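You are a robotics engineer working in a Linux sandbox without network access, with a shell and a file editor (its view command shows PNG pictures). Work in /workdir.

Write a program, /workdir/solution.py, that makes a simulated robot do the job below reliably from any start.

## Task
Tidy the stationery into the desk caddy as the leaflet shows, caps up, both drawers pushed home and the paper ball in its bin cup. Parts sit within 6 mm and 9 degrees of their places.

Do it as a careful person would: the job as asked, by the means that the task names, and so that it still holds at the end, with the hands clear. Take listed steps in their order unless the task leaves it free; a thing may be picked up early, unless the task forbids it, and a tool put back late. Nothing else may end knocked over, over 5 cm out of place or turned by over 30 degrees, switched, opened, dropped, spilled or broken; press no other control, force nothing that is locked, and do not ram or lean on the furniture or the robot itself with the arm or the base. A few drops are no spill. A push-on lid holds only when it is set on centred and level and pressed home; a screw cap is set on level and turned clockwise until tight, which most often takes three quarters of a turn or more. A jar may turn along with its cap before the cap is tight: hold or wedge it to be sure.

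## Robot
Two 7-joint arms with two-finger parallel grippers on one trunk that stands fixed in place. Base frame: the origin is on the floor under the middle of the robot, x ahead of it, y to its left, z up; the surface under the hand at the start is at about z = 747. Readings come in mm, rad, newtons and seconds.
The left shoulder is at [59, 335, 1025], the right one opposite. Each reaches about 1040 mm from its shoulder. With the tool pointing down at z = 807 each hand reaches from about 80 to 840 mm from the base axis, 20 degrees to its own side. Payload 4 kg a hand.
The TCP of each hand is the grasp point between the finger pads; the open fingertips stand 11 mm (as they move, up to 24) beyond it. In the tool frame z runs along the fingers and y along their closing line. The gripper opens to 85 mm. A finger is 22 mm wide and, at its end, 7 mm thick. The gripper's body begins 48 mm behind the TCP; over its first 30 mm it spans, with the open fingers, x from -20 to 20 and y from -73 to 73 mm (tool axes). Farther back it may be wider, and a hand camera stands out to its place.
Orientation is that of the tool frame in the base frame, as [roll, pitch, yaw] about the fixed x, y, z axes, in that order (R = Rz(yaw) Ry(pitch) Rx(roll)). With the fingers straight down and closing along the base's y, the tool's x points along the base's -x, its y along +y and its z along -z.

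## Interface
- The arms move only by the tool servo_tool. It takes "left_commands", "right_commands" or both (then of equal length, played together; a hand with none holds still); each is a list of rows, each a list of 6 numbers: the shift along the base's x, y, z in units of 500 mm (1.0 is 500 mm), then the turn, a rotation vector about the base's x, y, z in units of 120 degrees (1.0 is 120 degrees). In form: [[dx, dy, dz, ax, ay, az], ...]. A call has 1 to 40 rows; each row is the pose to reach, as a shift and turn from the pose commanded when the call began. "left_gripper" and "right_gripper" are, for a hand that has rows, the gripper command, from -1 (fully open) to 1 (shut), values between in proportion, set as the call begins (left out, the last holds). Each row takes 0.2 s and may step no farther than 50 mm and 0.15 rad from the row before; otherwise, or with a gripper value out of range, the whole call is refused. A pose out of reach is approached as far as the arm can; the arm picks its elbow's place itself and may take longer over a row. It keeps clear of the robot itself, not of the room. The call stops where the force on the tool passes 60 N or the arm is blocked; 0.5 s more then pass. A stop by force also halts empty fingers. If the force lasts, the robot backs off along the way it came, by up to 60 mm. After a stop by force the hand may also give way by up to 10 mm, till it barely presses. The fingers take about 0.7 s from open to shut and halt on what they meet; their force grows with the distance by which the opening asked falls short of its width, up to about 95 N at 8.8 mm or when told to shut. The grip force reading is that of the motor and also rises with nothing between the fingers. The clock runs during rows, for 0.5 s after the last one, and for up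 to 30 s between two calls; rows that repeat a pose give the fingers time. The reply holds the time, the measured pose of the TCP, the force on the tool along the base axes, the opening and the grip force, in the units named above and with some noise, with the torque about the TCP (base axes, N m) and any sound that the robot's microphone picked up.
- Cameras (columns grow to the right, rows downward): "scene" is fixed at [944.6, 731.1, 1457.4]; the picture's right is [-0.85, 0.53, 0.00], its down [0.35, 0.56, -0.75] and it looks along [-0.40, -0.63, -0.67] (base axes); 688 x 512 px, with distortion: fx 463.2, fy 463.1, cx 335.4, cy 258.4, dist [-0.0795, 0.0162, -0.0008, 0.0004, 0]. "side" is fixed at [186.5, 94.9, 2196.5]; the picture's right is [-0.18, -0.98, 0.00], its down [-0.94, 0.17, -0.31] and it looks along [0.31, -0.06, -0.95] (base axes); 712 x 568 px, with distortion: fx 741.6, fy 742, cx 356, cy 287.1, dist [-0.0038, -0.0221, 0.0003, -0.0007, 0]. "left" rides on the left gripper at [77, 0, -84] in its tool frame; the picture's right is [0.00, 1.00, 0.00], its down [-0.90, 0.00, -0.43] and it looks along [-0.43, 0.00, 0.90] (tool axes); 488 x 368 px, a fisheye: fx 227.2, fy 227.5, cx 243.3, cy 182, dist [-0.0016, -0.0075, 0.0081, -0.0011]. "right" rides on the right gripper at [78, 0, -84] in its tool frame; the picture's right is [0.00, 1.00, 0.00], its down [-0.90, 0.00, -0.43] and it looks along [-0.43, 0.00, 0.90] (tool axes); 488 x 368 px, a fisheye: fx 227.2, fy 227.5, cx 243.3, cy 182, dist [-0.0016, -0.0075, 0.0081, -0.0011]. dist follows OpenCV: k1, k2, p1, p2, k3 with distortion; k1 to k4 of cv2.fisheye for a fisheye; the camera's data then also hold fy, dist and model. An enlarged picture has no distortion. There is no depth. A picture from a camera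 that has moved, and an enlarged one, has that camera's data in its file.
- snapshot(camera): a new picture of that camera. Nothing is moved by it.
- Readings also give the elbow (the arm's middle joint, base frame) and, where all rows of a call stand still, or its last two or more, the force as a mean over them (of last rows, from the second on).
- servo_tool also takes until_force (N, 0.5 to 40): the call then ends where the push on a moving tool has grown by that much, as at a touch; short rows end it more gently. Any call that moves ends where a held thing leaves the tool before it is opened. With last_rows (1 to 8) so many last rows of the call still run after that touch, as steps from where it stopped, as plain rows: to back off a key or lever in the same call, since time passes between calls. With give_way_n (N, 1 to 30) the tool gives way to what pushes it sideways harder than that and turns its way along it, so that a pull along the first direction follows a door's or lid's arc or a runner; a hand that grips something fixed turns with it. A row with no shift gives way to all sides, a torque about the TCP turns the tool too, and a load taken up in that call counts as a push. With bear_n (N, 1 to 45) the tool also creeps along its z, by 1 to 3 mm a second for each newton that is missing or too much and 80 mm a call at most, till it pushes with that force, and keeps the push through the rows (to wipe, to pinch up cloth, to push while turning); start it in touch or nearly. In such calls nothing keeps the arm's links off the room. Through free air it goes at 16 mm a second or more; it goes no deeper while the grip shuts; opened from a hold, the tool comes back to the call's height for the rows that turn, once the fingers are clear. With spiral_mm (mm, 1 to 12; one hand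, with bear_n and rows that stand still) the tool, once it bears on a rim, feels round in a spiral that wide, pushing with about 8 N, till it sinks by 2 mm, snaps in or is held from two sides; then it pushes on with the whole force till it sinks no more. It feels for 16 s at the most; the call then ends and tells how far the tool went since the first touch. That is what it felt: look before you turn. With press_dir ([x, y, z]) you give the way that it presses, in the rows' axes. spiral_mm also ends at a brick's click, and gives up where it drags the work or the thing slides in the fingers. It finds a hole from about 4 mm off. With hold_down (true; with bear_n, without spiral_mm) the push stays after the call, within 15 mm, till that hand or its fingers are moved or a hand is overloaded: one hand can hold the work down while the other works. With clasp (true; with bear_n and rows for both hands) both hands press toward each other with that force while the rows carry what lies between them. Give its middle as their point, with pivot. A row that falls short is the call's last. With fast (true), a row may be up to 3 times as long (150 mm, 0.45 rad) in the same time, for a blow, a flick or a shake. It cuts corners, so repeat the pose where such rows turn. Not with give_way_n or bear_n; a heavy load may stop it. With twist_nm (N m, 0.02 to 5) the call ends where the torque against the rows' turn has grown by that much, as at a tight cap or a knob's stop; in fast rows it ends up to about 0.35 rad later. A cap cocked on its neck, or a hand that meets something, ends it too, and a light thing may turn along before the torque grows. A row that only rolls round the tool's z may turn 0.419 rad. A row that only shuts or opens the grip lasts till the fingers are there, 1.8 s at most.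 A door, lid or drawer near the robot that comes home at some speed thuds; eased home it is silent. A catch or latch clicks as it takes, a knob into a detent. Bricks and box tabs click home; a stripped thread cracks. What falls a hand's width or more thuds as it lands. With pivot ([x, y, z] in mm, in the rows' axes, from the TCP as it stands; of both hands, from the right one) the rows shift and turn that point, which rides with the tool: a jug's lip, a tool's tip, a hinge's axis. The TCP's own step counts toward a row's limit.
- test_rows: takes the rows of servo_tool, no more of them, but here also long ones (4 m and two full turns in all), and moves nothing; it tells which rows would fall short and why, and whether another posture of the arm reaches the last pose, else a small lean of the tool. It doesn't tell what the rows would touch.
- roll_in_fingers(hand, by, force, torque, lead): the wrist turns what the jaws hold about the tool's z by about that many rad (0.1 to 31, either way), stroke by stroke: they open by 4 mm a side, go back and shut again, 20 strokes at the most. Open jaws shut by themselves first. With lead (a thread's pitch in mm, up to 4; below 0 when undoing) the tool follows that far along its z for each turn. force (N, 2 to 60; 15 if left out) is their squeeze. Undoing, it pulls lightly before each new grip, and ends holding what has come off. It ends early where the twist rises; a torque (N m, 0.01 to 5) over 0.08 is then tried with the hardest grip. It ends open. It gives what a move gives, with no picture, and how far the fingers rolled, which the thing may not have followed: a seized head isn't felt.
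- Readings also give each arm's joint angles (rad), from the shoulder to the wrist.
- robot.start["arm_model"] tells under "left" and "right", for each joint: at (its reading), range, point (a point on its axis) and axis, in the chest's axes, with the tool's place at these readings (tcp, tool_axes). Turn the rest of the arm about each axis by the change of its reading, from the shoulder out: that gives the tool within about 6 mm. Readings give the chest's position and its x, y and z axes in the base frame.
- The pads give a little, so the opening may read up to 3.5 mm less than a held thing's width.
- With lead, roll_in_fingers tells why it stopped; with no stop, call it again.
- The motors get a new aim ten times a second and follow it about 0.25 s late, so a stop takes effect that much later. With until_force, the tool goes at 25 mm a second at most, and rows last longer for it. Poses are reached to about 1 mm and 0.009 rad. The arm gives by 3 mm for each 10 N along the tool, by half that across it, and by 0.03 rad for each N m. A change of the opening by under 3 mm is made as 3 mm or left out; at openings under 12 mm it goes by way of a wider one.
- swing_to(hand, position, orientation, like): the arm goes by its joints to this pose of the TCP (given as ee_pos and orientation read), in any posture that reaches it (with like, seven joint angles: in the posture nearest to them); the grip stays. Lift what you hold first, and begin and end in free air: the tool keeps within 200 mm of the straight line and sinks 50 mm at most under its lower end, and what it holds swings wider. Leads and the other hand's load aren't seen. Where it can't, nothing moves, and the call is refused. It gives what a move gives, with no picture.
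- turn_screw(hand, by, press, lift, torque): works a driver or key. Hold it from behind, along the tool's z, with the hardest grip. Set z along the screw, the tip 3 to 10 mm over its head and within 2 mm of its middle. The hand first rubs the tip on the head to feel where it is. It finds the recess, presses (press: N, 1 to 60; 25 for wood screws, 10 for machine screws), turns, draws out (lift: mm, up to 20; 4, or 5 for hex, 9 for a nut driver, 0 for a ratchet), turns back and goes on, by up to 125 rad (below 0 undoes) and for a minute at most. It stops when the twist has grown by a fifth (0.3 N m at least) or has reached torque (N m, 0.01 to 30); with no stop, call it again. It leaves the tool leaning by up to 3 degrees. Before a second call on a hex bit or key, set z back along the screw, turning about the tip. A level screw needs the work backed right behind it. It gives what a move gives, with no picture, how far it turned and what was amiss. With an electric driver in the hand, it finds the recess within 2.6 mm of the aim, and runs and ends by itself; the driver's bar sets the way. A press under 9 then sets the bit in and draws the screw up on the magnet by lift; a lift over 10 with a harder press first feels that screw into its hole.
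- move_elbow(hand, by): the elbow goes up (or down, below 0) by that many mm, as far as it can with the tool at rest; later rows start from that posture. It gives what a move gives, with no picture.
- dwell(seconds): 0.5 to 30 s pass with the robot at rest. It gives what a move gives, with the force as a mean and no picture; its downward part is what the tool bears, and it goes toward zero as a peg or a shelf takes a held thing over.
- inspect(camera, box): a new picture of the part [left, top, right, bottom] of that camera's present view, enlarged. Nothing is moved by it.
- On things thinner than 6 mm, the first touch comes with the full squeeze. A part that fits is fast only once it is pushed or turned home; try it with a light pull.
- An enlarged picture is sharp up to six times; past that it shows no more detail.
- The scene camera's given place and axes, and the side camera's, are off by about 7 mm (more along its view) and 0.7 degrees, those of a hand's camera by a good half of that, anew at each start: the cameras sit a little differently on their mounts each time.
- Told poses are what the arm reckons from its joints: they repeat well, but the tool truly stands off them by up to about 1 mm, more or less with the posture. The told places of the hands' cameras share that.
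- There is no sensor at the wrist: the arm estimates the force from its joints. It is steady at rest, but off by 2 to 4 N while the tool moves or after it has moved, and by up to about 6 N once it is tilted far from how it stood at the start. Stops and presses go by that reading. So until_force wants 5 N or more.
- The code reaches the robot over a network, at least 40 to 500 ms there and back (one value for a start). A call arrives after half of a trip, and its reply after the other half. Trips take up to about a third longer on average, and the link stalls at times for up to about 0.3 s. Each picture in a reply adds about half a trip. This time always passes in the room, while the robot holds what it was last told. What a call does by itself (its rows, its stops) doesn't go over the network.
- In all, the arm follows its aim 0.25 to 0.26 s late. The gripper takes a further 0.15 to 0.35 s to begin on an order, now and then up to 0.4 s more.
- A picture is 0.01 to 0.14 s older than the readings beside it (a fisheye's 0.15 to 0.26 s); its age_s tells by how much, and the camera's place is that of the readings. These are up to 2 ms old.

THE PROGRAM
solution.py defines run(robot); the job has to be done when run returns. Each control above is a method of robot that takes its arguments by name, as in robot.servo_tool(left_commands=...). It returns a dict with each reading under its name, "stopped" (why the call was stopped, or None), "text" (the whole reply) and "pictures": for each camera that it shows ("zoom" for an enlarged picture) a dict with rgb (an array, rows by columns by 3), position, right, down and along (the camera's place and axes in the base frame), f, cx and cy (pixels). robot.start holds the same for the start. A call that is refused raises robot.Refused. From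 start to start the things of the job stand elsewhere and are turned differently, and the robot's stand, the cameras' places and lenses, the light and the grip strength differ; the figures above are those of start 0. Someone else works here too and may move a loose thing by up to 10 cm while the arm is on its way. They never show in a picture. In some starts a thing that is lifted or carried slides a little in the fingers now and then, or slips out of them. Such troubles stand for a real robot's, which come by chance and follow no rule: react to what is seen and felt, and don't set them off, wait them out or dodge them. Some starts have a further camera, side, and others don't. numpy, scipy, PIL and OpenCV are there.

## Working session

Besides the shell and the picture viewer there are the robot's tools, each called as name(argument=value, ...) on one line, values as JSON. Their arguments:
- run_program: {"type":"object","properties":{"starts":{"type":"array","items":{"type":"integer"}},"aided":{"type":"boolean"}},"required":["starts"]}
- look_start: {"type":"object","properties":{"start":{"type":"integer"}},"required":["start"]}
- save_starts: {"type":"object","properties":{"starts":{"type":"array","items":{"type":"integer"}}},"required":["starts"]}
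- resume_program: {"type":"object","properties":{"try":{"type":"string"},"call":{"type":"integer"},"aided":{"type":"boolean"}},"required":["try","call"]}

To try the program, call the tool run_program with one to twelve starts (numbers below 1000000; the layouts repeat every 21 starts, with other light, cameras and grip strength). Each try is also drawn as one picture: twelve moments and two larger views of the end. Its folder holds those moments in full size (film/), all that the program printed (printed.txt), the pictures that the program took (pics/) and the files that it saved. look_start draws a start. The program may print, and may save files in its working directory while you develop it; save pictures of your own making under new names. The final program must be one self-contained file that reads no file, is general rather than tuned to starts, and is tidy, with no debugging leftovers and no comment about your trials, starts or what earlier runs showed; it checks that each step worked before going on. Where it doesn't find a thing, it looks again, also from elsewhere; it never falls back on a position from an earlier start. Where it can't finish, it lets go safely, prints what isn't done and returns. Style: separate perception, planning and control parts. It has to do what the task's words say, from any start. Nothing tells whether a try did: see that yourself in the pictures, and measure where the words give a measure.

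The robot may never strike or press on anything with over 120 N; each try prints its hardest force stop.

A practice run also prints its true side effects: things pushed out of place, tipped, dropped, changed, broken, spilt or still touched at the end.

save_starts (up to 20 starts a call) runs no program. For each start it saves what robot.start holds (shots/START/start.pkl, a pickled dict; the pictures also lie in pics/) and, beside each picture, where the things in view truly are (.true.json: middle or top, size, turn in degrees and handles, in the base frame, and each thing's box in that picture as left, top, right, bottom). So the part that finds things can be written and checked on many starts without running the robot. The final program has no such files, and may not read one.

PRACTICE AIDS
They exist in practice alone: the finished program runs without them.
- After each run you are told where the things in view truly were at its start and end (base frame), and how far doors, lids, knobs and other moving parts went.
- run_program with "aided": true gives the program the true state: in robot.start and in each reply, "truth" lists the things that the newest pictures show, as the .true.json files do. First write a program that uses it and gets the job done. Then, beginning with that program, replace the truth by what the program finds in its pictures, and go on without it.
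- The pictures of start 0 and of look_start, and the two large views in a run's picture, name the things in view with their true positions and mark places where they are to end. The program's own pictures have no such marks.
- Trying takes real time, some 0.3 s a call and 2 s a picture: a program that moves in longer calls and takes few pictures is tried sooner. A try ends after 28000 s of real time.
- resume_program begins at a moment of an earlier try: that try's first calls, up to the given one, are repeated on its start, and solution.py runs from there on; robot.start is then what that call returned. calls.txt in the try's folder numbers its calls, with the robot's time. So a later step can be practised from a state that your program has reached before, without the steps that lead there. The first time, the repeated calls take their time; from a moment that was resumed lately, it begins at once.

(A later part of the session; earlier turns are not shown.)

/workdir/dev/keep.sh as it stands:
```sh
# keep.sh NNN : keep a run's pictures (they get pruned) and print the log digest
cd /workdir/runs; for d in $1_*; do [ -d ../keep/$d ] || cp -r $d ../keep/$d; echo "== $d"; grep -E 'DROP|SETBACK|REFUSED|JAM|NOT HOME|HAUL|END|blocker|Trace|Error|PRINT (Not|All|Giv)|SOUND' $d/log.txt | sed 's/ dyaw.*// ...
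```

```bash
cd /workdir; ls; sh dev/keep.sh 045 60 2>&1 | cut -c1-220 | head -200
```

```text
__pycache__
dev
flip
keep
my
pics
runs
shots
solution.py
src
src_ctx10
src_ctx5
src_ctx7
src_ctx9
start0
== 045_start132
 204    449 DROP wrong way staple box
 214    467 SETBACK staple box seen wrong | err [-0.62  1.47  0.36]
 325    663 REFUSED it found no way there; nothing moved right [821.4401438046565, -87.17074730905182, 948.5949050507948] [ 0.12  0.81 -0.23  1.41  1.
 380    760 SETBACK punch the punch isn't where it was | err [-0.37 -0.44  0.51]
 570   1109 REFUSED it found no way there; nothing moved right [772.7855206076714, -87.22308656672942, 921.905320638728] [-0.06  0.82 -0.47  1.54 -1.2
 633   1220 DROP wrong way paste stick
 643   1240 SETBACK paste stick seen wrong | err [-0.5  -1.17  0.05]
 885   1680 DROP wrong way stapler
 895   1698 SETBACK stapler seen wrong | err [-0.75  0.79  0.75]
 919   1752 REFUSED it found no way there; nothing moved right [712.6331589547303, -194.86004335614757, 998.8063678956414] [-0.28  0.55 -0.54  1.79 -1
1019   1948 SETBACK orange marker the fingers didn't close on the orange marker as they should | err [ 0.42  1.5  -0.61]
1105   2099 PRINT Not done: grey drawer, black drawer, paper ball, green marker
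1105   2099 END 398 MB rt 1688 cpu 136
== 045_start133
 210    381 DROP wrong way staple box
 219    396 SETBACK staple box seen wrong | err [ 0.36 -0.26  0.51]
 324    538 SETBACK tape the tape isn't where it was | err [-46.69  38.01   0.7 ]
 408    654 SETBACK punch the punch isn't where it was | err [-0.7  -0.01  1.21]
 641   1016 SETBACK paste stick the paste stick slipped out of the fingers | err [ 1.15  2.2  23.14]
 679   1090 REFUSED it found no way there; nothing moved left [694.5885579263376, -35.804282102585844, 961.6287087972653] [ 0.31  0.72  0.    1.64  1.
 828   1311 SETBACK stapler the stapler isn't where it was | err [ 1.78 -3.71  5.19]
1038   1622 SETBACK orange marker the orange marker slipped out of the fingers | err [  1.52   0.38 -43.95]
1185   1872 PRINT Not done: grey drawer, black drawer, paper ball, green marker
1185   1872 END 658 MB rt 1603 cpu 200
== 045_start134
 189    419 DROP wrong way staple box
 198    438 SETBACK staple box seen wrong | err [-1.51  0.25  0.14]
 351    710 SETBACK punch the punch isn't where it was | err [-0.15 -1.31  0.36]
 408    821 SETBACK punch the punch slipped out of the fingers | err [ 8.71 -9.79 19.1 ]
 447    893 HAUL caddy [20. 20.  0.  0.  0.  0.] | err [0.6  0.78 0.6 ]
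 447    893 blocker paste stick | err [-1.07 -0.81  0.09]
 512   1020 HAULED caddy [ 0.11  2.48 -0.24  0.14  0.12 -2.29] | err [ 0.3  -0.56  0.3 ]
 519   1034 SETBACK punch no way to move the punch | err [-0.4   0.71  0.72]
 532   1056 HAUL caddy [ 0. 20.  0.  0.  0.  0.] | err [ 1.18  0.5  -0.03]
 561   1112 HAULED caddy [ 7.04 -5.48  0.53 -0.09  0.03  3.82] | err [ 0.39 -0.07  0.46]
 568   1126 SETBACK punch no way to move the punch | err [-0.08  0.09  0.59]
 583   1160 HAUL caddy [0. 0. 0. 0. 0. 0.] | err [ 0.46 -0.41  0.31]
 583   1160 SETBACK punch the caddy stands well, but a part can't be got into it | err [ 0.24 -0.01  0.62]
 666   1314 REFUSED it found no way there; nothing moved left [439.71669334063745, -64.50889469615075, 819.5299352349514] [ 0.11  0.84 -0.47  1.95  1.
 729   1429 DROP wrong way paste stick
 736   1441 SETBACK paste stick seen wrong | err [-0.78  1.    0.15]
 764   1503    SOUND heard thud
 766   1506 SETBACK paste stick the paste stick slipped out of the fingers | err [-251.59 -135.56    8.51]
 968   1878 DROP wrong way stapler
 980   1902 SETBACK stapler seen wrong | err [ 0.27 -0.44  1.77]
1006   1954 REFUSED it found no way there; nothing moved left [715.1107198450245, 214.50107911075395, 999.4420198977152] [-0.1   0.5  -0.36  1.76  1.0
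1103   2139 SETBACK orange marker the orange marker slipped out of the fingers | err [ 0.06  1.11 22.99]
1142   2212 REFUSED it found no way there; nothing moved right [707.6388559300212, -204.43600979148687, 872.2812061018731] [-0.16  0.75 -0.48  1.85 -0
1211   2337 PRINT Not done: grey drawer, black drawer, punch, paper ball, green marker
1211   2337 END 473 MB rt 1896 cpu 165
== 045_start135
 194    420 DROP wrong way staple box
 202    434 SETBACK staple box seen wrong | err [ 0.05 -0.55 -0.29]
 359    702 SETBACK punch the punch isn't where it was | err [-0.47 -0.99  0.38]
 416    820 REFUSED it found no way there; nothing moved left [552.9327721053295, 27.189771608695537, 900.684821108423] [-0.13  0.66 -0.6   2.    1.34
 632   1219 DROP wrong way paste stick
 643   1239 SETBACK paste stick seen wrong | err [ 0.45 -1.33 -0.05]
 866   1652 DROP wrong way stapler
 877   1672 SETBACK stapler seen wrong | err [-0.32  0.51  0.05]
 901   1727 REFUSED it found no way there; nothing moved left [610.7152562895178, -122.64835893801819, 1009.8541119831816] [ 0.73  0.55 -0.04  1.68  1
1328   2428 SETBACK orange marker the orange marker won't come to its place | err [ 0.24 -3.21 18.62]
1407   2580 REFUSED it found no way there; nothing moved right [607.1276747996748, 51.02945980544473, 998.4218616118561] [ 0.2   0.53 -0.36  1.8   1.4
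1646   2952 SETBACK orange marker the orange marker won't come to its place | err [ 0.49 -0.21 18.49]
2014   3556 SETBACK orange marker the orange marker won't come to its place | err [-0.39  1.11 19.05]
2367   4118 SETBACK orange marker the orange marker won't come to its place | err [-2.02 -0.22 18.16]
2723   4675 SETBACK orange marker the orange marker won't come to its place | err [-0.52  0.56 18.67]
2741   4718 PRINT Giving up: too many setbacks
2748   4736 PRINT Not done: grey drawer, black drawer, paper ball, orange marker, green marker
2748   4736 END 400 MB rt 4757 cpu 404
```

```bash
cd /workdir; cat dev/x_wrong.py; cat dev/keep.sh; cat dev/bel.sh; wc -l src/*.py
```

```text
# practice only: put parts in the wrong way round, to try the check afterwards
_W = set()
Tidier.TRIES, Tidier.ROUNDS, Tidier.PATIENCE = 5, 1, 4200.0
_old_put_away = Tidier.put_away
def _wrong_put_away(self, part):
    if part.kind.name in ('stapler', 'punch', 'paste stick', 'orange marker', 'staple box') and part not in _W:
        _W.add(part)
        self.scout.locate(part)
        self.clear_way(part)
        part.pose = part.half_turns()[-1]
        self.bring(part, lambda: self.planner.seats(part))
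        part.pose = shifted(part.pose, -self.desk.offset(part)[0] * self.desk.way(part))
        log('DROP wrong way', part.kind.name)
        self.scout.locate(part)
        if not self.desk.settle(part): raise Setback('seen wrong')
        log('DROP NOT SEEN WRONG'); return
    _old_put_away(self, part)
Tidier.put_away = _wrong_put_away
# keep.sh NNN : keep a run's pictures (they get pruned) and print the log digest
cd /workdir/runs; for d in $1_*; do [ -d ../keep/$d ] || cp -r $d ../keep/$d; echo "== $d"; grep -E 'DROP|SETBACK|REFUSED|JAM|NOT HOME|HAUL|END|blocker|Trace|Error|PRINT (Not|All|Giv)|SOUND' $d/log.txt | sed 's/ dyaw.*//' | cut -c1-150 | head -${2:-22}; done
# bel.sh NNN : the belied() checks closest to firing
grep -a -H " belied " /workdir/runs/$1*/log.txt | sed 's/.*start\([0-9]*\).log.txt:/\1 /' | awk '{print $NF-$(NF-1), $0}' | sort -gr | head -${2:-8}; grep -a -h " belied " /workdir/runs/$1*/log.txt | wc -l
    19 src/00_head.py
   152 src/10_geometry.py
   134 src/20_shape.py
   474 src/22_kit.py
   362 src/30_fit.py
   210 src/32_search.py
   146 src/40_arm.py
    88 src/42_grips.py
   322 src/44_plan.py
   118 src/46_route.py
   291 src/60_hands.py
   323 src/70_scout.py
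   307 src/80_job.py
  2946 total
```

```bash
cd /workdir; cat src/80_job.py
```

```text
def backed(tool, distance=BACK_OFF):
    return shifted(tool, -distance * tool[:3, 2])


def groping(jams, way):
    """How far to aim beside a seat after so many jams at its mouth: in a spiral round the way in."""
    count = max(jams - 1, 0) % 10
    return 0.75 * np.sqrt(count) * turn(way, 2.4 * count) @ EX


class Tidier:
    """Puts the parts away one by one, checking each step and trying again after a setback."""

    TRIES = 8
    ROUNDS = 3
    PATIENCE = 3600.0  #DEV
    #FINAL PATIENCE = 5400.0    # s, after which no further try is begun

    def __init__(self, robot):
        self.hands, self.desk = Hands(robot), Desk()
        self.mover = Mover(self.hands, self.desk)
        self.scout = Scout(self.hands, self.mover, self.desk)
        self.planner = Planner(self.hands.arms, self.desk)
        self.jams = dict.fromkeys(self.desk.parts, 0)

    def tidy(self):
        if not dev_resume(self) and not self.persist(self.scout.explore):  #DEV
        #FINAL if not self.persist(self.scout.explore):
            return
        for _ in range(self.ROUNDS):
            for part in self.desk.parts:
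                if not part.seated:
                    if dev_skip(part): continue  #DEV
                    dev_checkpoint(self, part)  #DEV
                    self.persist(self.put_away, part)
            self.let_go()
            self.persist(self.scout.review)
            if not [name for name in self.undone() if name in CONFIG.get('only', [name])]: return  #DEV
            if not self.undone():
                return

    def undone(self):
        return [part.kind.name for part in self.desk.parts if not part.seated]

    def persist(self, step, *arguments):
        """Tries a step until it works, and gives whether it did; before each try, finds again what has strayed."""
        for _ in range(self.TRIES):
            if self.hands.reading["time_s"] > self.PATIENCE:
                raise Setback("too many setbacks")
            try:
                self.scout.recall()
                step(*arguments)
                return True
            except Setback as setback:
                dev_note('SETBACK', arguments[0] if arguments else None, str(setback))  #DEV
                print(f"Setback: {setback}")
        return False

    def put_away(self, part):
        desk, scout, mover, planner = self.desk, self.scout, self.mover, self.planner
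        if mover.hold and not (mover.hold.part is part and planner.plan(part, planner.seats(part), mover.hold)[0]):
            self.let_go()
        scout.recall()
        scout.locate(desk.caddy if mover.hold else part)
        scout.audit(part)
        if mover.hold or not (desk.at_home(part) or desk.in_bay(part)):
            if not mover.hold:
                self.clear_way(part)
            self.bring(part, lambda: planner.seats(part))
            if not part.kind.slides:
                part.pose = shifted(part.pose, -desk.offset(part)[0] * desk.way(part))
                scout.locate(part)
        if desk.in_bay(part):
            self.push_home(part)
        dev_note('DONE' if desk.at_home(part) else 'NOT HOME', part, np.round(desk.offset(part), 1))  #DEV
        if not desk.settle(part):
            raise Setback(f"the {part.kind.name} isn't home")

    def clear_way(self, part):
        """Moves aside the loose parts that keep a part from its seat, and the caddy if that isn't enough."""
        blockers = self.planner.blockers(part)
        if blockers is None:
            self.move_caddy(part)
            self.scout.locate(part)
            blockers = self.planner.blockers(part) or []
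        self.set_aside(blockers, self.desk.footprint(self.desk.caddy.pose) + part.solids())

    def set_aside(self, parts, room):
        for part in parts:
            dev_note('blocker', part)  #DEV
            self.scout.locate(part)
            self.bring(part, lambda: self.planner.rests(part, room))

    def move_caddy(self, part):
        """Drags the caddy by its cup to where the hands can work on it and get at a part."""
        hands, mover, caddy = self.hands, self.mover, self.desk.caddy
        self.scout.locate(caddy)
        path = self.planner.haul(part)
        dev_note('HAUL', caddy, step_between(path[0], path[-1]) * [1, 1, 1, 57, 57, 57])  #DEV
        if sum(gap(path[0], path[-1])) < 1:
            raise Setback("the caddy stands well, but a part can't be got into it")
        self.set_aside(*self.planner.swept(path))
        side, grip = self.planner.handle(path)
        with self.fingers_round(caddy, side, path @ grip, CUP_WALL):
            hands.grip(side, 0)
            for tool in path[1:] @ grip:
                stuck = mover.line(side, shifted(tool, EZ), 6, 3 * TOUCH)
                caddy.pose = shifted(hands.pose(side), -EZ) @ inverse(grip)
                self.desk.follow_caddy()
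                if stuck:
                    break
        self.open_and_back(side, CUP_WALL)
        self.scout.locate(caddy)
        dev_note('HAULED', caddy, step_between(path[-1], caddy.pose) * [1, 1, 1, 57, 57, 57])  #DEV

    def bring(self, part, goals):
        """Takes a part to one of the stops that `goals` lists, by way of the desk if need be."""
        for _ in range(10):
            reaches, _ = self.planner.plan(part, goals(), self.mover.hold)
            dev_plan(part, reaches, _)  #DEV
            if not reaches:
                raise Setback(f"no way to move the {part.kind.name}")
            if not self.mover.hold:
                self.take(part, reaches[0])
            elif self.put(reaches[0]) and len(reaches) == 1:
                return
        raise Setback(f"the {part.kind.name} won't come to its place")

    @contextmanager
    def fingers_round(self, thing, side, tools, width):
        """Brings open fingers round a thing at the first of some tool poses; a setback there takes them away again."""
        grip = inverse(thing.pose) @ tools[0]
        self.mover.rise(side)
        self.hands.grip(side, width + 2 * GAP)
        self.mover.go(side, [backed(tools[0]), *tools])
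        pose = self.scout.glance(thing, side)
        if pose is None:
            raise Setback(f"the {thing.kind.name} isn't where it was")
        thing.pose = pose
        try:
            if self.mover.line(side, pose @ grip, 4, TOUCH, 1.5):
                raise Setback(f"the fingers met something at the {thing.kind.name}")
            yield
        except Setback:
            thing.oriented &= thing is self.desk.caddy
            self.open_and_back(side, width)
            raise

    def open_and_back(self, side, width):
        self.mover.hold = None
        self.hands.grip(side, width + 2 * GAP)
        self.mover.line(side, backed(self.hands.pose(side)), 8)

    def take(self, part, reach):
        hands, side, rise = self.hands, reach.side, reach.stop.lane[-1]
        with self.fingers_round(part, side, [reach.tool, shifted(reach.tool, rise)], reach.width):
            self.close(side, reach.width, part.kind)
        self.mover.hold = Hold(side, part, inverse(hands.pose(side)) @ part.pose, reach.width)
        self.mover.line(side, shifted(hands.pose(side), rise), 10)
        self.scout.measure_held()

    def close(self, side, width, kind):
        """Closes the fingers on a part of that width, no harder than it takes to hold it."""
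        hands, last = self.hands, -2 * GAP
        for short, enough in kind.squeezes:
            if short - last < hands.LEAST_CHANGE:
                hands.grip(side, width + hands.LEAST_CHANGE)
            hands.grip(side, width - short)
            hands.settle()
            dev_note('squeeze', None, kind.name, round(hands.width(side) - width, 1), short, hands.pinch(side))  #DEV
            if hands.width(side) > width + 4:
                break
            if hands.pinch(side) > enough:
                return
            last = short
        raise Setback(f"the fingers didn't close on the {kind.name} as they should")

    def put(self, reach):
        """Carries the held part to a stop and lets go; gives False if it has slid so that the plan no longer fits."""
        mover, hold, stop = self.mover, self.mover.hold, reach.stop
        goal = reach.tool @ hold.inside
        in_caddy = inverse(self.desk.caddy.pose) @ goal
        mover.go(hold.side, [*(shifted(reach.tool, offset) for offset in stop.lane[::-1]), backed(reach.tool)])
        if slid(self.scout.measure_held(1, stop.out is not None)):
            return False
        if stop.out is None:
            mover.line(hold.side, shifted(goal, 4 * EZ) @ inverse(hold.inside), 4, TOUCH)
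            mover.line(hold.side, shifted(goal, -0.5 * EZ) @ inverse(hold.inside), 1, TOUCH)
        else:
            inserted = False
            try:
                inserted = not slid(gap(goal, self.desk.caddy.pose @ in_caddy)) and self.insert(in_caddy, stop)
            finally:
                if mover.hold and not inserted:
                    self.draw_out()
            if not inserted:
                return False
        self.open_and_back(hold.side, hold.width)
        return True

    def insert(self, place, stop):
        """Leads the held part to a pose in the caddy's frame, watched by both cameras; gives whether it got there."""
        mover, desk, hold = self.mover, self.desk, self.mover.hold
        part = hold.part
        depth = part.kind.depth * part.scale - stop.out

        def goal():
            return desk.caddy.pose @ shifted(place, groping(self.jams[part], part.kind.way))

        def advance(short, pace, force=TOUCH):
            return mover.line(hold.side, shifted(goal(), short * desk.way(part)) @ inverse(hold.inside), pace, force)

        def watch(watches=1):
            """How far the part is short of its goal and beside its way, and whether it has slid."""
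            slide = self.scout.measure_held(watches, True)
            miss = part.pose[:3, 3] - goal()[:3, 3]
            dev_note('miss', None, round(miss @ desk.way(part) - depth, 1), step_between(goal(), part.pose) * [1, 1, 1, 57, 57, 57])  #DEV
            return miss @ desk.way(part), np.linalg.norm(np.cross(miss, desk.way(part))), slid(slide)

        if part.kind.slides:
            advance(depth + 14, 5)
            watch()
        for _ in range(5):
            advance(depth + 3, 4)
            _, beside, has_slid = watch(2 if self.jams[part] else 1)
            if has_slid:
                return False
            if beside > 0.4 * max(part.kind.leeway, 4):
                continue
            advance(max(depth - 7, 0), 1.5)
            short = watch()[0]
            dev_note('entered' if short < depth - 3 else 'JAM', None, round(short - depth, 1))  #DEV
            if short < depth - 3:
                if short > 5:
                    advance(4, 4)
                advance(-0.5, 1)
                return depth < 15 or watch()[0] < max(part.kind.leeway, 4, depth - 35)
            advance(depth + 5, 5, None)
            self.jams[part] += 1
        return False

    def draw_out(self):
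        """Takes the held part straight back from its seat until it is clear of the caddy."""
        side, part = self.mover.hold.side, self.mover.hold.part
        length = part.kind.depth * part.scale + 14 - self.desk.offset(part)[0]
        if length > 2:
            self.mover.line(side, shifted(self.hands.pose(side), length * self.desk.way(part)), 6)

    def let_go(self):
        """Sets down what is held: at a free place if there is a way to one, else straight below the hand."""
        mover = self.mover
        with suppress(Setback):
            if mover.hold:
                part = mover.hold.part
                self.bring(part, lambda: self.planner.rests(part))
        with suppress(Setback):
            if mover.hold:
                drop = mover.hold.part.bottom - self.desk.level + 1
                mover.line(mover.hold.side, shifted(self.hands.pose(mover.hold.side), -drop * EZ), 4, TOUCH)
        if mover.hold:
            mover.hold.part.lose()
            self.open_and_back(mover.hold.side, mover.hold.width)

    def withdraw(self):
        """Leaves the hands empty and clear of everything."""
        with suppress(Setback):
            self.let_go()
        for side in SIDES:
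            with suppress(Setback):
                self.mover.park(side, self.desk.caddy.pose)

    def push_home(self, drawer):
        """Pushes a drawer in by its knob with the shut fingers, till it is seen to be at its stop."""
        mover, desk = self.mover, self.desk
        for past in (2.0, 3.0, 4.5):
            stroke, way = desk.offset(drawer)[0] + 12, desk.way(drawer)
            cost, side, tool = self.planner.push(drawer, stroke)
            if not np.isfinite(cost):
                raise Setback(f"no room to push the {drawer.kind.name}")
            mover.rise(side)
            self.hands.grip(side, 0)
            mover.go(side, [shifted(tool, stroke * way), tool])
            if not mover.line(side, shifted(tool, 3 * way), 4, TOUCH):
                mover.line(side, shifted(tool, -past * way), 0.8, 1.5 * TOUCH)
            out = (self.hands.pose(side) - tool)[:3, 3] @ way
            drawer.pose = desk.seat(drawer, max(out, 0))
            mover.line(side, shifted(tool, (out + 14) * way), 8)
            mover.rise(side)
            self.scout.measure_drawer(drawer)
            if drawer.seated or not desk.in_bay(drawer):
                return


def slid(slide):
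    return slide[0] > 3.5 or slide[1] > 5


def run(robot):
    tidier = Tidier(robot)
    try:
        tidier.tidy()
    except Setback as setback:
        print(f"Giving up: {setback}")
    finally:
        tidier.withdraw()
        undone = tidier.undone()
        print("Not done: " + ", ".join(undone) if undone else "All parts are in the caddy.")
```

```bash
cd /workdir; cat src/70_scout.py
```

```text
# ======================================================================================
# The job
# ======================================================================================

class Scout:
    """Moves the hand cameras about to find the things and to keep the beliefs about them true."""

    SURE = 0.45     # the grade from which a thing counts as found
    LEAD = 0.07     # by so much of a grade a pose is clearly better than another
    UPSET = 0.12    # and by so much it overturns what is believed
    GONE = 0.28     # the support under which a thing isn't where it is expected
    SEARCH_ORDER = ("punch", "stapler", "memo block", "staple box", "paste stick", "green marker", "orange marker",
                    "black drawer", "tape", "grey drawer", "correction fluid", "paper ball")
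    AREA = np.array([(300, -720), (980, 700)])
    # Where each hand surveys its half of the desk from: how far ahead and out (mm), and its tilt (degrees).
    STATIONS = ((480, 80, 15), (720, 80, 28), (720, 240, 28), (720, 400, 28), (480, 400, 15), (480, 240, 15))

    def __init__(self, hands, mover, desk):
        self.hands, self.mover, self.desk = hands, mover, desk
        self.outlooks = itertools.cycle(((0, 480), (-50, 420), (30, 450)))

    def look(self, points, sought, wish, sides=SIDES, distances=(230, 300, 400), staying=0.0):
        sides = [side for side in sides if not self.mover.holds(side)]
        return self.hands.zoom(self.mover.face(points, sought, wish, sides, distances, staying), points)

    def survey(self):
        """Overlapping views of the desk from above, each time from other places."""
        views, (ahead, height) = [], next(self.outlooks)
        for side in (side for side in SIDES if not self.mover.holds(side)):
            arm = self.hands.arms[side]
            for x, y, tilt in self.STATIONS:
                axes = turn(EX, arm.outward * y / 2700) @ turn(EY, ahead / height - np.radians(tilt)) @ DOWNWARD
                eye = np.array([x + ahead, arm.outward * y, self.desk.level + height])
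                self.mover.go(side, [frame(axes, eye - axes @ arm.camera[:3, 3])])
                views.append(self.hands.picture(side, (144, 10, 344, 210), height + 20))
        return views

    def explore(self):
        """Finds the leaflet, the caddy and the parts, and how the cameras truly sit."""
        desk, tiles = self.desk, self.survey()
        for camera in self.hands.cameras.values():
            camera.white = np.median([view.image[::8, ::8] for view in tiles if view.camera is camera], (0, 1, 2))
        desk.leaflet = find_leaflet(tiles, desk.level)
        self.find_caddy(tiles)
        desk.fence([desk.caddy], 120)
        self.calibrate()
        desk.leaflet = find_leaflet(tiles, desk.level)
        parts, grades = sorted(desk.parts, key=lambda part: self.SEARCH_ORDER.index(part.kind.name)), {}
        for part in parts:
            part.scale = desk.caddy.scale
            for grades[part], part.pose in next(self.candidates(part, tiles, self.AREA))[:1]:
                part.known = True
            dev_note('tiles', part, round(grades.get(part, 0), 2))  #DEV
        doubtful = [part for part in parts if grades.get(part, 0) < 0.6 or part.kind.name in self.SEARCH_ORDER[-2:]]
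        desk.fence([desk.caddy, *(part for part in parts if part not in doubtful)], 120)
        for part in doubtful:
            if not (part.known and self.examine(part)):
                self.search(part, tiles, self.AREA)
        desk.fence([desk.caddy, *desk.loose()])

    def find_caddy(self, tiles):
        desk, ranked = self.desk, []
        for pose in sightings(desk.caddy, tiles, desk.leaflet, *self.AREA, desk.level, [EZ])[:3]:
            guess = Thing(desk.caddy.kind, pose)
            views = [view for view in tiles if view.shows(guess.middle[None], desk.leaflet)[0]]
            fit([guess], views, {guess: doubt(10, (0.5, 0.5, 3), 0.03)} | fresh_errors(views, 2, 0.3),
                desk.leaflet, (8, 5, 3, 1.5))
            ranked.append((grade(guess, views, desk.leaflet), guess))
            fresh_errors(views)
        dev_note('caddy', None, [round(c[0], 2) for c in ranked])  #DEV
        if not ranked:
            raise Setback("the caddy isn't to be seen")
        best = best_first(ranked)[0][1]
        desk.caddy.pose, desk.caddy.scale = best.pose, best.scale
        desk.caddy.known = desk.caddy.oriented = True

    def calibrate(self):
        """Measures the caddy, the desk's height and the cameras' mounts together, from widely differing views."""
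        desk, caddy, views = self.desk, self.desk.caddy, []
        for side in SIDES[::-1]:
            own = []
            for distances in ((330, 400), (450, 520), (300, 360), (380, 480)):
                own.append(self.look(caddy.outside(), [caddy], unlike(own, caddy.middle), [side], distances, 9))
            self.mover.park(side, caddy.pose)
            views += own
        score = fit_mounts(caddy, views, desk.leaflet)
        dev_note('calibrated', caddy, round(score, 2), caddy.pose[2, 3].round(1), [step_between(np.eye(4), c.pose) * [1, 1, 1, 57, 57, 57] for c in self.hands.cameras.values()])  #DEV
        dev_show('cal', [caddy], views, desk.leaflet)  #DEV
        if score < 0.5:
            for camera in self.hands.cameras.values():
                camera.pose = np.eye(4)
            raise Setback("the views of the caddy don't agree")
        desk.level = apply(caddy.pose, grid((-85, 85), (-65, 65), [0]) * caddy.scale)[:, 2].min()

    def others(self, thing):
        """The solids that may hide a thing."""
        return self.desk.solids(thing, grow=0.5)

    def rank(self, thing, poses, views, reaches=(4, 2, 1, 0.5), measure=grade):
        """Each pose of a resting thing fitted to the views, with its grade, the best first."""
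        others, level, ranked = self.others(thing), self.desk.level, []
        for pose in poses:
            guess = Thing(thing.kind, pose, thing.scale)
            seen = views if len(views) < 5 else best_views(guess.middle, views, others, 4)
            raised = guess.bottom > level + 3
            if not (raised or guess.askew or thing is self.desk.caddy):
                guess.pose = guess.turned(aligning(guess.upward, EZ))
            if guess.bottom < level - 2.5:
                guess.pose = shifted(guess.pose, (level - guess.bottom) * EZ)
            tilt = 2.0 if raised else 0.2
            likely = doubt(5, 6) if guess.askew else doubt((5, 5, 0.7), (tilt, tilt, 6))
            fit([guess], seen, {guess: likely} | fresh_errors(seen), others, reaches)
            ranked.append((measure(guess, seen, others), guess.pose))
            fresh_errors(seen)
        return best_first(ranked)

    def guesses(self, thing, views, area):
        """Batches of likely poses: flat on the desk, the usual side up first; any way up; flat on the caddy."""
        desk, others, ups = self.desk, self.others(thing), thing.kind.ups
        yield sightings(thing, views, others, *area, desk.level, ups[:1])
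        if thing is not desk.caddy:
            yield sightings(thing, views, others, *area, desk.level, ups[1:])
            yield tumbles(thing, views, others, desk.room, *np.c_[area, (desk.level, desk.level + 140)])
            top = np.clip(np.array(desk.caddy.solids().bounds())[:, :2], *area)
            for height in (CADDY_TOP, TRAY, FLOOR):
                yield sightings(thing, views, others, *top, desk.level + height * thing.scale, ups)

    def candidates(self, thing, views, area):
        """Batches of graded poses at which a thing may rest, neither afloat nor inside another thing."""
        for poses in self.guesses(thing, views, area):
            yield [entry for entry in self.rank(thing, poses, views, (4, 2, 1.2)) if self.desk.bears(thing, entry[1])]

    def examine(self, thing):
        """Looks closely at a resting thing, settles its pose and which way round it lies; gives whether it is there."""
        wish = unlike([], thing.middle) if thing.oriented else broadside(thing, [])
        views = [self.look(thing.outside(8), [thing], wish)]
        while True:
            wish = unlike(views, thing.middle) if thing.oriented or len(views) == 1 else broadside(thing, views)
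            views.append(self.look(thing.outside(8), [thing], wish, staying=0 if thing.oriented else 9))
            ranked = (self.track if thing.oriented else self.orient)(thing, views)
            best, thing.pose = ranked[0]
            rivals = [score for score, pose in ranked if likeness_gap(thing, pose, thing.pose)[1] > 90]
            dev_note('examine', thing, thing.oriented, [round(c, 2) for c in [best, *rivals[:5]]], round(np.degrees(np.arccos(thing.pose[2, 2].clip(-1, 1)))))  #DEV
            clear = best > max(self.SURE, max(rivals, default=0) + self.LEAD)
            if clear and not thing.strayed and self.belied(thing, views):
                thing.oriented, thing.strayed = False, True
            elif clear or len(views) >= 4 or best < 0.6 * self.SURE:
                dev_show('examine', [thing], views, self.others(thing))  #DEV
                thing.known = thing.oriented = best > self.SURE
                thing.strayed &= not thing.known
                return thing.known

    def track(self, thing, views):
        """A resting thing's pose fitted to the views, even if it has been shoved a little, with its support."""
        ranked = self.rank(thing, [thing.pose], views, measure=support)
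        if ranked[0][0] < 0.65:
            ranked += self.rank(thing, [thing.pose], views, (1.5, 0.8, 0.5), support)
            ranked += self.rank(thing, shoves(thing, views), views, measure=support)
        return best_first(ranked)[:1]

    def orient(self, thing, views):
        """Graded poses for the ways round that a resting thing may lie, all tried at the place that fits best."""
        thing.pose = self.rank(thing, thing.nearby(), views)[0][1]
        return self.rank(thing, thing.nearby(), views)

    def belied(self, thing, views):
        """Whether the views show a part lying another way round than it is believed to."""
        if thing.kind.reversible or thing is self.desk.caddy:
            return False
        believed, rival = (self.rank(thing, poses, views)[0][0] for poses in ([thing.pose], thing.half_turns()))
        dev_note('belied', None, thing.kind.name, round(believed, 2), round(rival, 2))  #DEV
        return rival > max(believed + self.UPSET, self.SURE)

    def search(self, thing, views, area):
        """Examines the poses that the views suggest, the convincing ones at once; gives whether the thing is found."""
        last, ranked = thing.pose, []
        thing.known = thing.oriented = False
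        dev_search(self, thing, views, area)  #DEV

        def confirmed(pose):
            thing.pose, thing.known = pose, True
            if not self.examine(thing):
                thing.pose = last
            return thing.known

        for batch in self.candidates(thing, views, area):
            dev_note('search', None, thing.kind.name, [(round(c[0], 2), Thing(thing.kind, c[1]).middle.round(), round(np.degrees(np.arccos(c[1][2, 2].clip(-1, 1))))) for c in batch[:3]])  #DEV
            if batch and batch[0][0] > 0.7 and confirmed(batch.pop(0)[1]):
                return True
            ranked += [entry for entry in batch if entry[0] > 0.2]
        return any(map(confirmed, distinct(thing, best_first(ranked))))

    def find(self, thing):
        """Finds a thing that isn't where it was thought to be: near there first, then anywhere."""
        if thing.strayed:
            place, reach = np.r_[thing.middle[:2], self.desk.level + 15], 100 + min(thing.radius, 60)
            points, views = place + reach * grid((-1, 0, 1), (-1, 0, 1), [0]), []
            for _ in range(3):
                wish = from_above(unlike(views, place))
                views.append(self.look(points, [self.desk.caddy], wish, distances=(390, 450), staying=9 * len(views)))
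            if self.search(thing, views, np.array([place[:2] - reach, place[:2] + reach])):
                return
        if not self.search(thing, self.survey(), self.AREA):
            thing.strayed = False
            raise Setback(f"the {thing.kind.name} isn't to be seen")

    def locate(self, thing):
        """Makes sure of a resting thing's pose, seeking it if it has gone."""
        if thing.known and not self.examine(thing):
            thing.lose()
        if not thing.known:
            self.find(thing)
        if thing is self.desk.caddy:
            self.desk.follow_caddy()

    def recall(self):
        """Finds again whatever has strayed."""
        for thing in [self.desk.caddy, *self.desk.parts]:
            if thing.strayed:
                self.locate(thing)

    def glance(self, thing, side):
        """A resting thing's pose as one camera sees it from where it is; None if the thing isn't there."""
        view = self.hands.zoom(side, thing.outside(6))
        score, pose = self.rank(thing, [thing.pose], [view], (3, 1.5, 0.8), support)[0]
        distance, angle = likeness_gap(thing, pose, thing.pose)
        dev_note('glance', thing, round(score, 2), round(distance, 1), round(angle, 1))  #DEV
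        dev_show('glance', [Thing(thing.kind, pose, thing.scale)], [view], self.others(thing))  #DEV
        return pose if score > self.GONE and distance < 2.5 + 4 * score and angle < 6 else None

    def audit(self, part):
        """Checks those things round a part and round the caddy that the cameras can see from where they are."""
        desk = self.desk
        for thing in [desk.caddy, *desk.loose()]:
            near = min(np.linalg.norm(thing.middle - site.middle) for site in (part, desk.caddy)) < 260
            sides = [side for side in SIDES if self.mover.unseen(side, thing.outside(3), thing) < 0.3]
            if thing is not part and near and sides and all(self.glance(thing, side) is None for side in sides):
                self.locate(thing)

    def widened(self, view, wanted=True):
        """A view just taken and, if wanted, one of the whole caddy from the same place."""
        return [view, self.hands.zoom(view.camera.side, self.desk.caddy.outside())] if wanted else [view]

    def measure_held(self, watches=0, caddy=False):
        """Measures how the part sits in the hand, by its own camera and by so many views of the other one.

        With `caddy`, the caddy is measured in the same views. Gives how far the part had slid (mm, degrees).
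        """
        hands, desk, hold = self.hands, self.desk, self.mover.hold
        part, tool = hold.part, hands.pose(hold.side)
        things = [part, desk.caddy] if caddy else [part]
        points = np.r_[part.outside(3), desk.mouth(part)] if caddy else part.outside(8)
        views = self.widened(hands.zoom(hold.side, points), caddy)
        wish, staying = across_grip(tool, views[0].eye - points.mean(0)), -0.4
        for _ in range(watches):
            views += self.widened(self.look(points, [part], wish, staying=staying), caddy)
            wish, staying = unlike(views[-1:], points.mean(0)), 9

        def fitted(thing, pose, others):
            for each in things:
                each.pose = pose if each is thing else others[each]
            doubts = fresh_errors(views)
            if not part.kind.crumpled:
                doubts[part] = doubt((3, 0.5, 3), (0.6, 4, 0.6), axes=tool[:3, :3])
            if caddy:
                doubts[desk.caddy] = doubt((1.5, 1.5, 0.3), (0.05, 0.05, 0.5))
            fit(things, views, doubts, desk.solids(*things), (3, 1.5, 0.8, 0.5))
            return support(thing, views, self.others(thing)), thing.pose

        def settle(thing, expected, rivals):
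            """Fits a thing where it is expected and, if that isn't convincing, at rival poses; gives the support."""
            before = {each: each.pose for each in things}
            score, pose = fitted(thing, expected, before)
            if score > 0.6 or thing.kind.crumpled:
                return score
            thing.pose = expected
            ranked = [(score + 0.05, pose), *(fitted(thing, rival, before) for rival in rivals())]
            return fitted(thing, best_first(ranked)[0][1], before)[0]

        expected = tool @ hold.inside
        settle(part, expected, lambda: slips(part, tool, views))
        caddy_gone = caddy and settle(desk.caddy, desk.caddy.pose, lambda: shoves(desk.caddy, views)) < self.GONE
        hold.inside = inverse(tool) @ part.pose
        desk.follow_caddy()
        dev_note('held', part, round(support(part, views, self.others(part)), 2), step_between(expected, part.pose) * [1, 1, 1, 57, 57, 57], caddy and round(support(desk.caddy, views, self.others(desk.caddy)), 2))  #DEV
        dev_show('held', things, views, desk.solids(*things))  #DEV
        self.mover.check_hold()
        if caddy_gone:
            desk.caddy.strayed = True
            raise Setback("the caddy isn't where it was")
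        return likeness_gap(part, expected, part.pose)

    def measure_drawer(self, drawer):
        """Measures a drawer in its bay together with the caddy."""
        desk, points = self.desk, self.desk.mouth(drawer)
        views = self.widened(self.look(points, [drawer], along_axis(desk.caddy.pose[:3, 0], 55)))
        views += self.widened(self.look(points, [drawer], unlike(views, points.mean(0))))
        doubts = {drawer: doubt((0.6, 3, 0.4), (0.4, 0.3, 0.6), axes=desk.caddy.pose[:3, :3]),
                  desk.caddy: doubt((2, 2, 0.3), (0.05, 0.05, 1))} | fresh_errors(views)
        fit([drawer, desk.caddy], views, doubts, desk.solids(drawer, desk.caddy), (4, 2, 1, 0.5))
        desk.settle(drawer)
        desk.follow_caddy()
        dev_note('drawer', drawer, np.round(desk.offset(drawer), 1), round(support(drawer, views, self.others(drawer)), 2))  #DEV
        dev_show('drawer', [drawer, desk.caddy], views, desk.solids(drawer, desk.caddy))  #DEV

    def review(self):
        """Looks over the caddy once more; a part that has left its place no longer counts as put away."""
        desk, caddy = self.desk, self.desk.caddy
        self.locate(caddy)
        points, views = np.r_[caddy.outside(), caddy.middle + [80 * EZ]], []
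        for _ in range(3):
            wish = from_above(unlike(views, caddy.middle))
            views.append(self.look(points, [caddy, *desk.parts], wish, distances=(400,)))
        for part in (part for part in desk.parts if part.seated):
            if part.kind.slides:
                self.measure_drawer(part)
                continue
            score, pose = self.rank(part, [part.pose], views, (3, 1.5, 0.8), support)[0]
            dev_note('review', part, round(score, 2), np.round(likeness_gap(part, pose, part.pose), 1))  #DEV
            if score < self.SURE or likeness_gap(part, pose, part.pose)[0] > 3:
                self.locate(part)
                desk.settle(part)
        dev_show('review', desk.parts, views, caddy.solids())  #DEV
```

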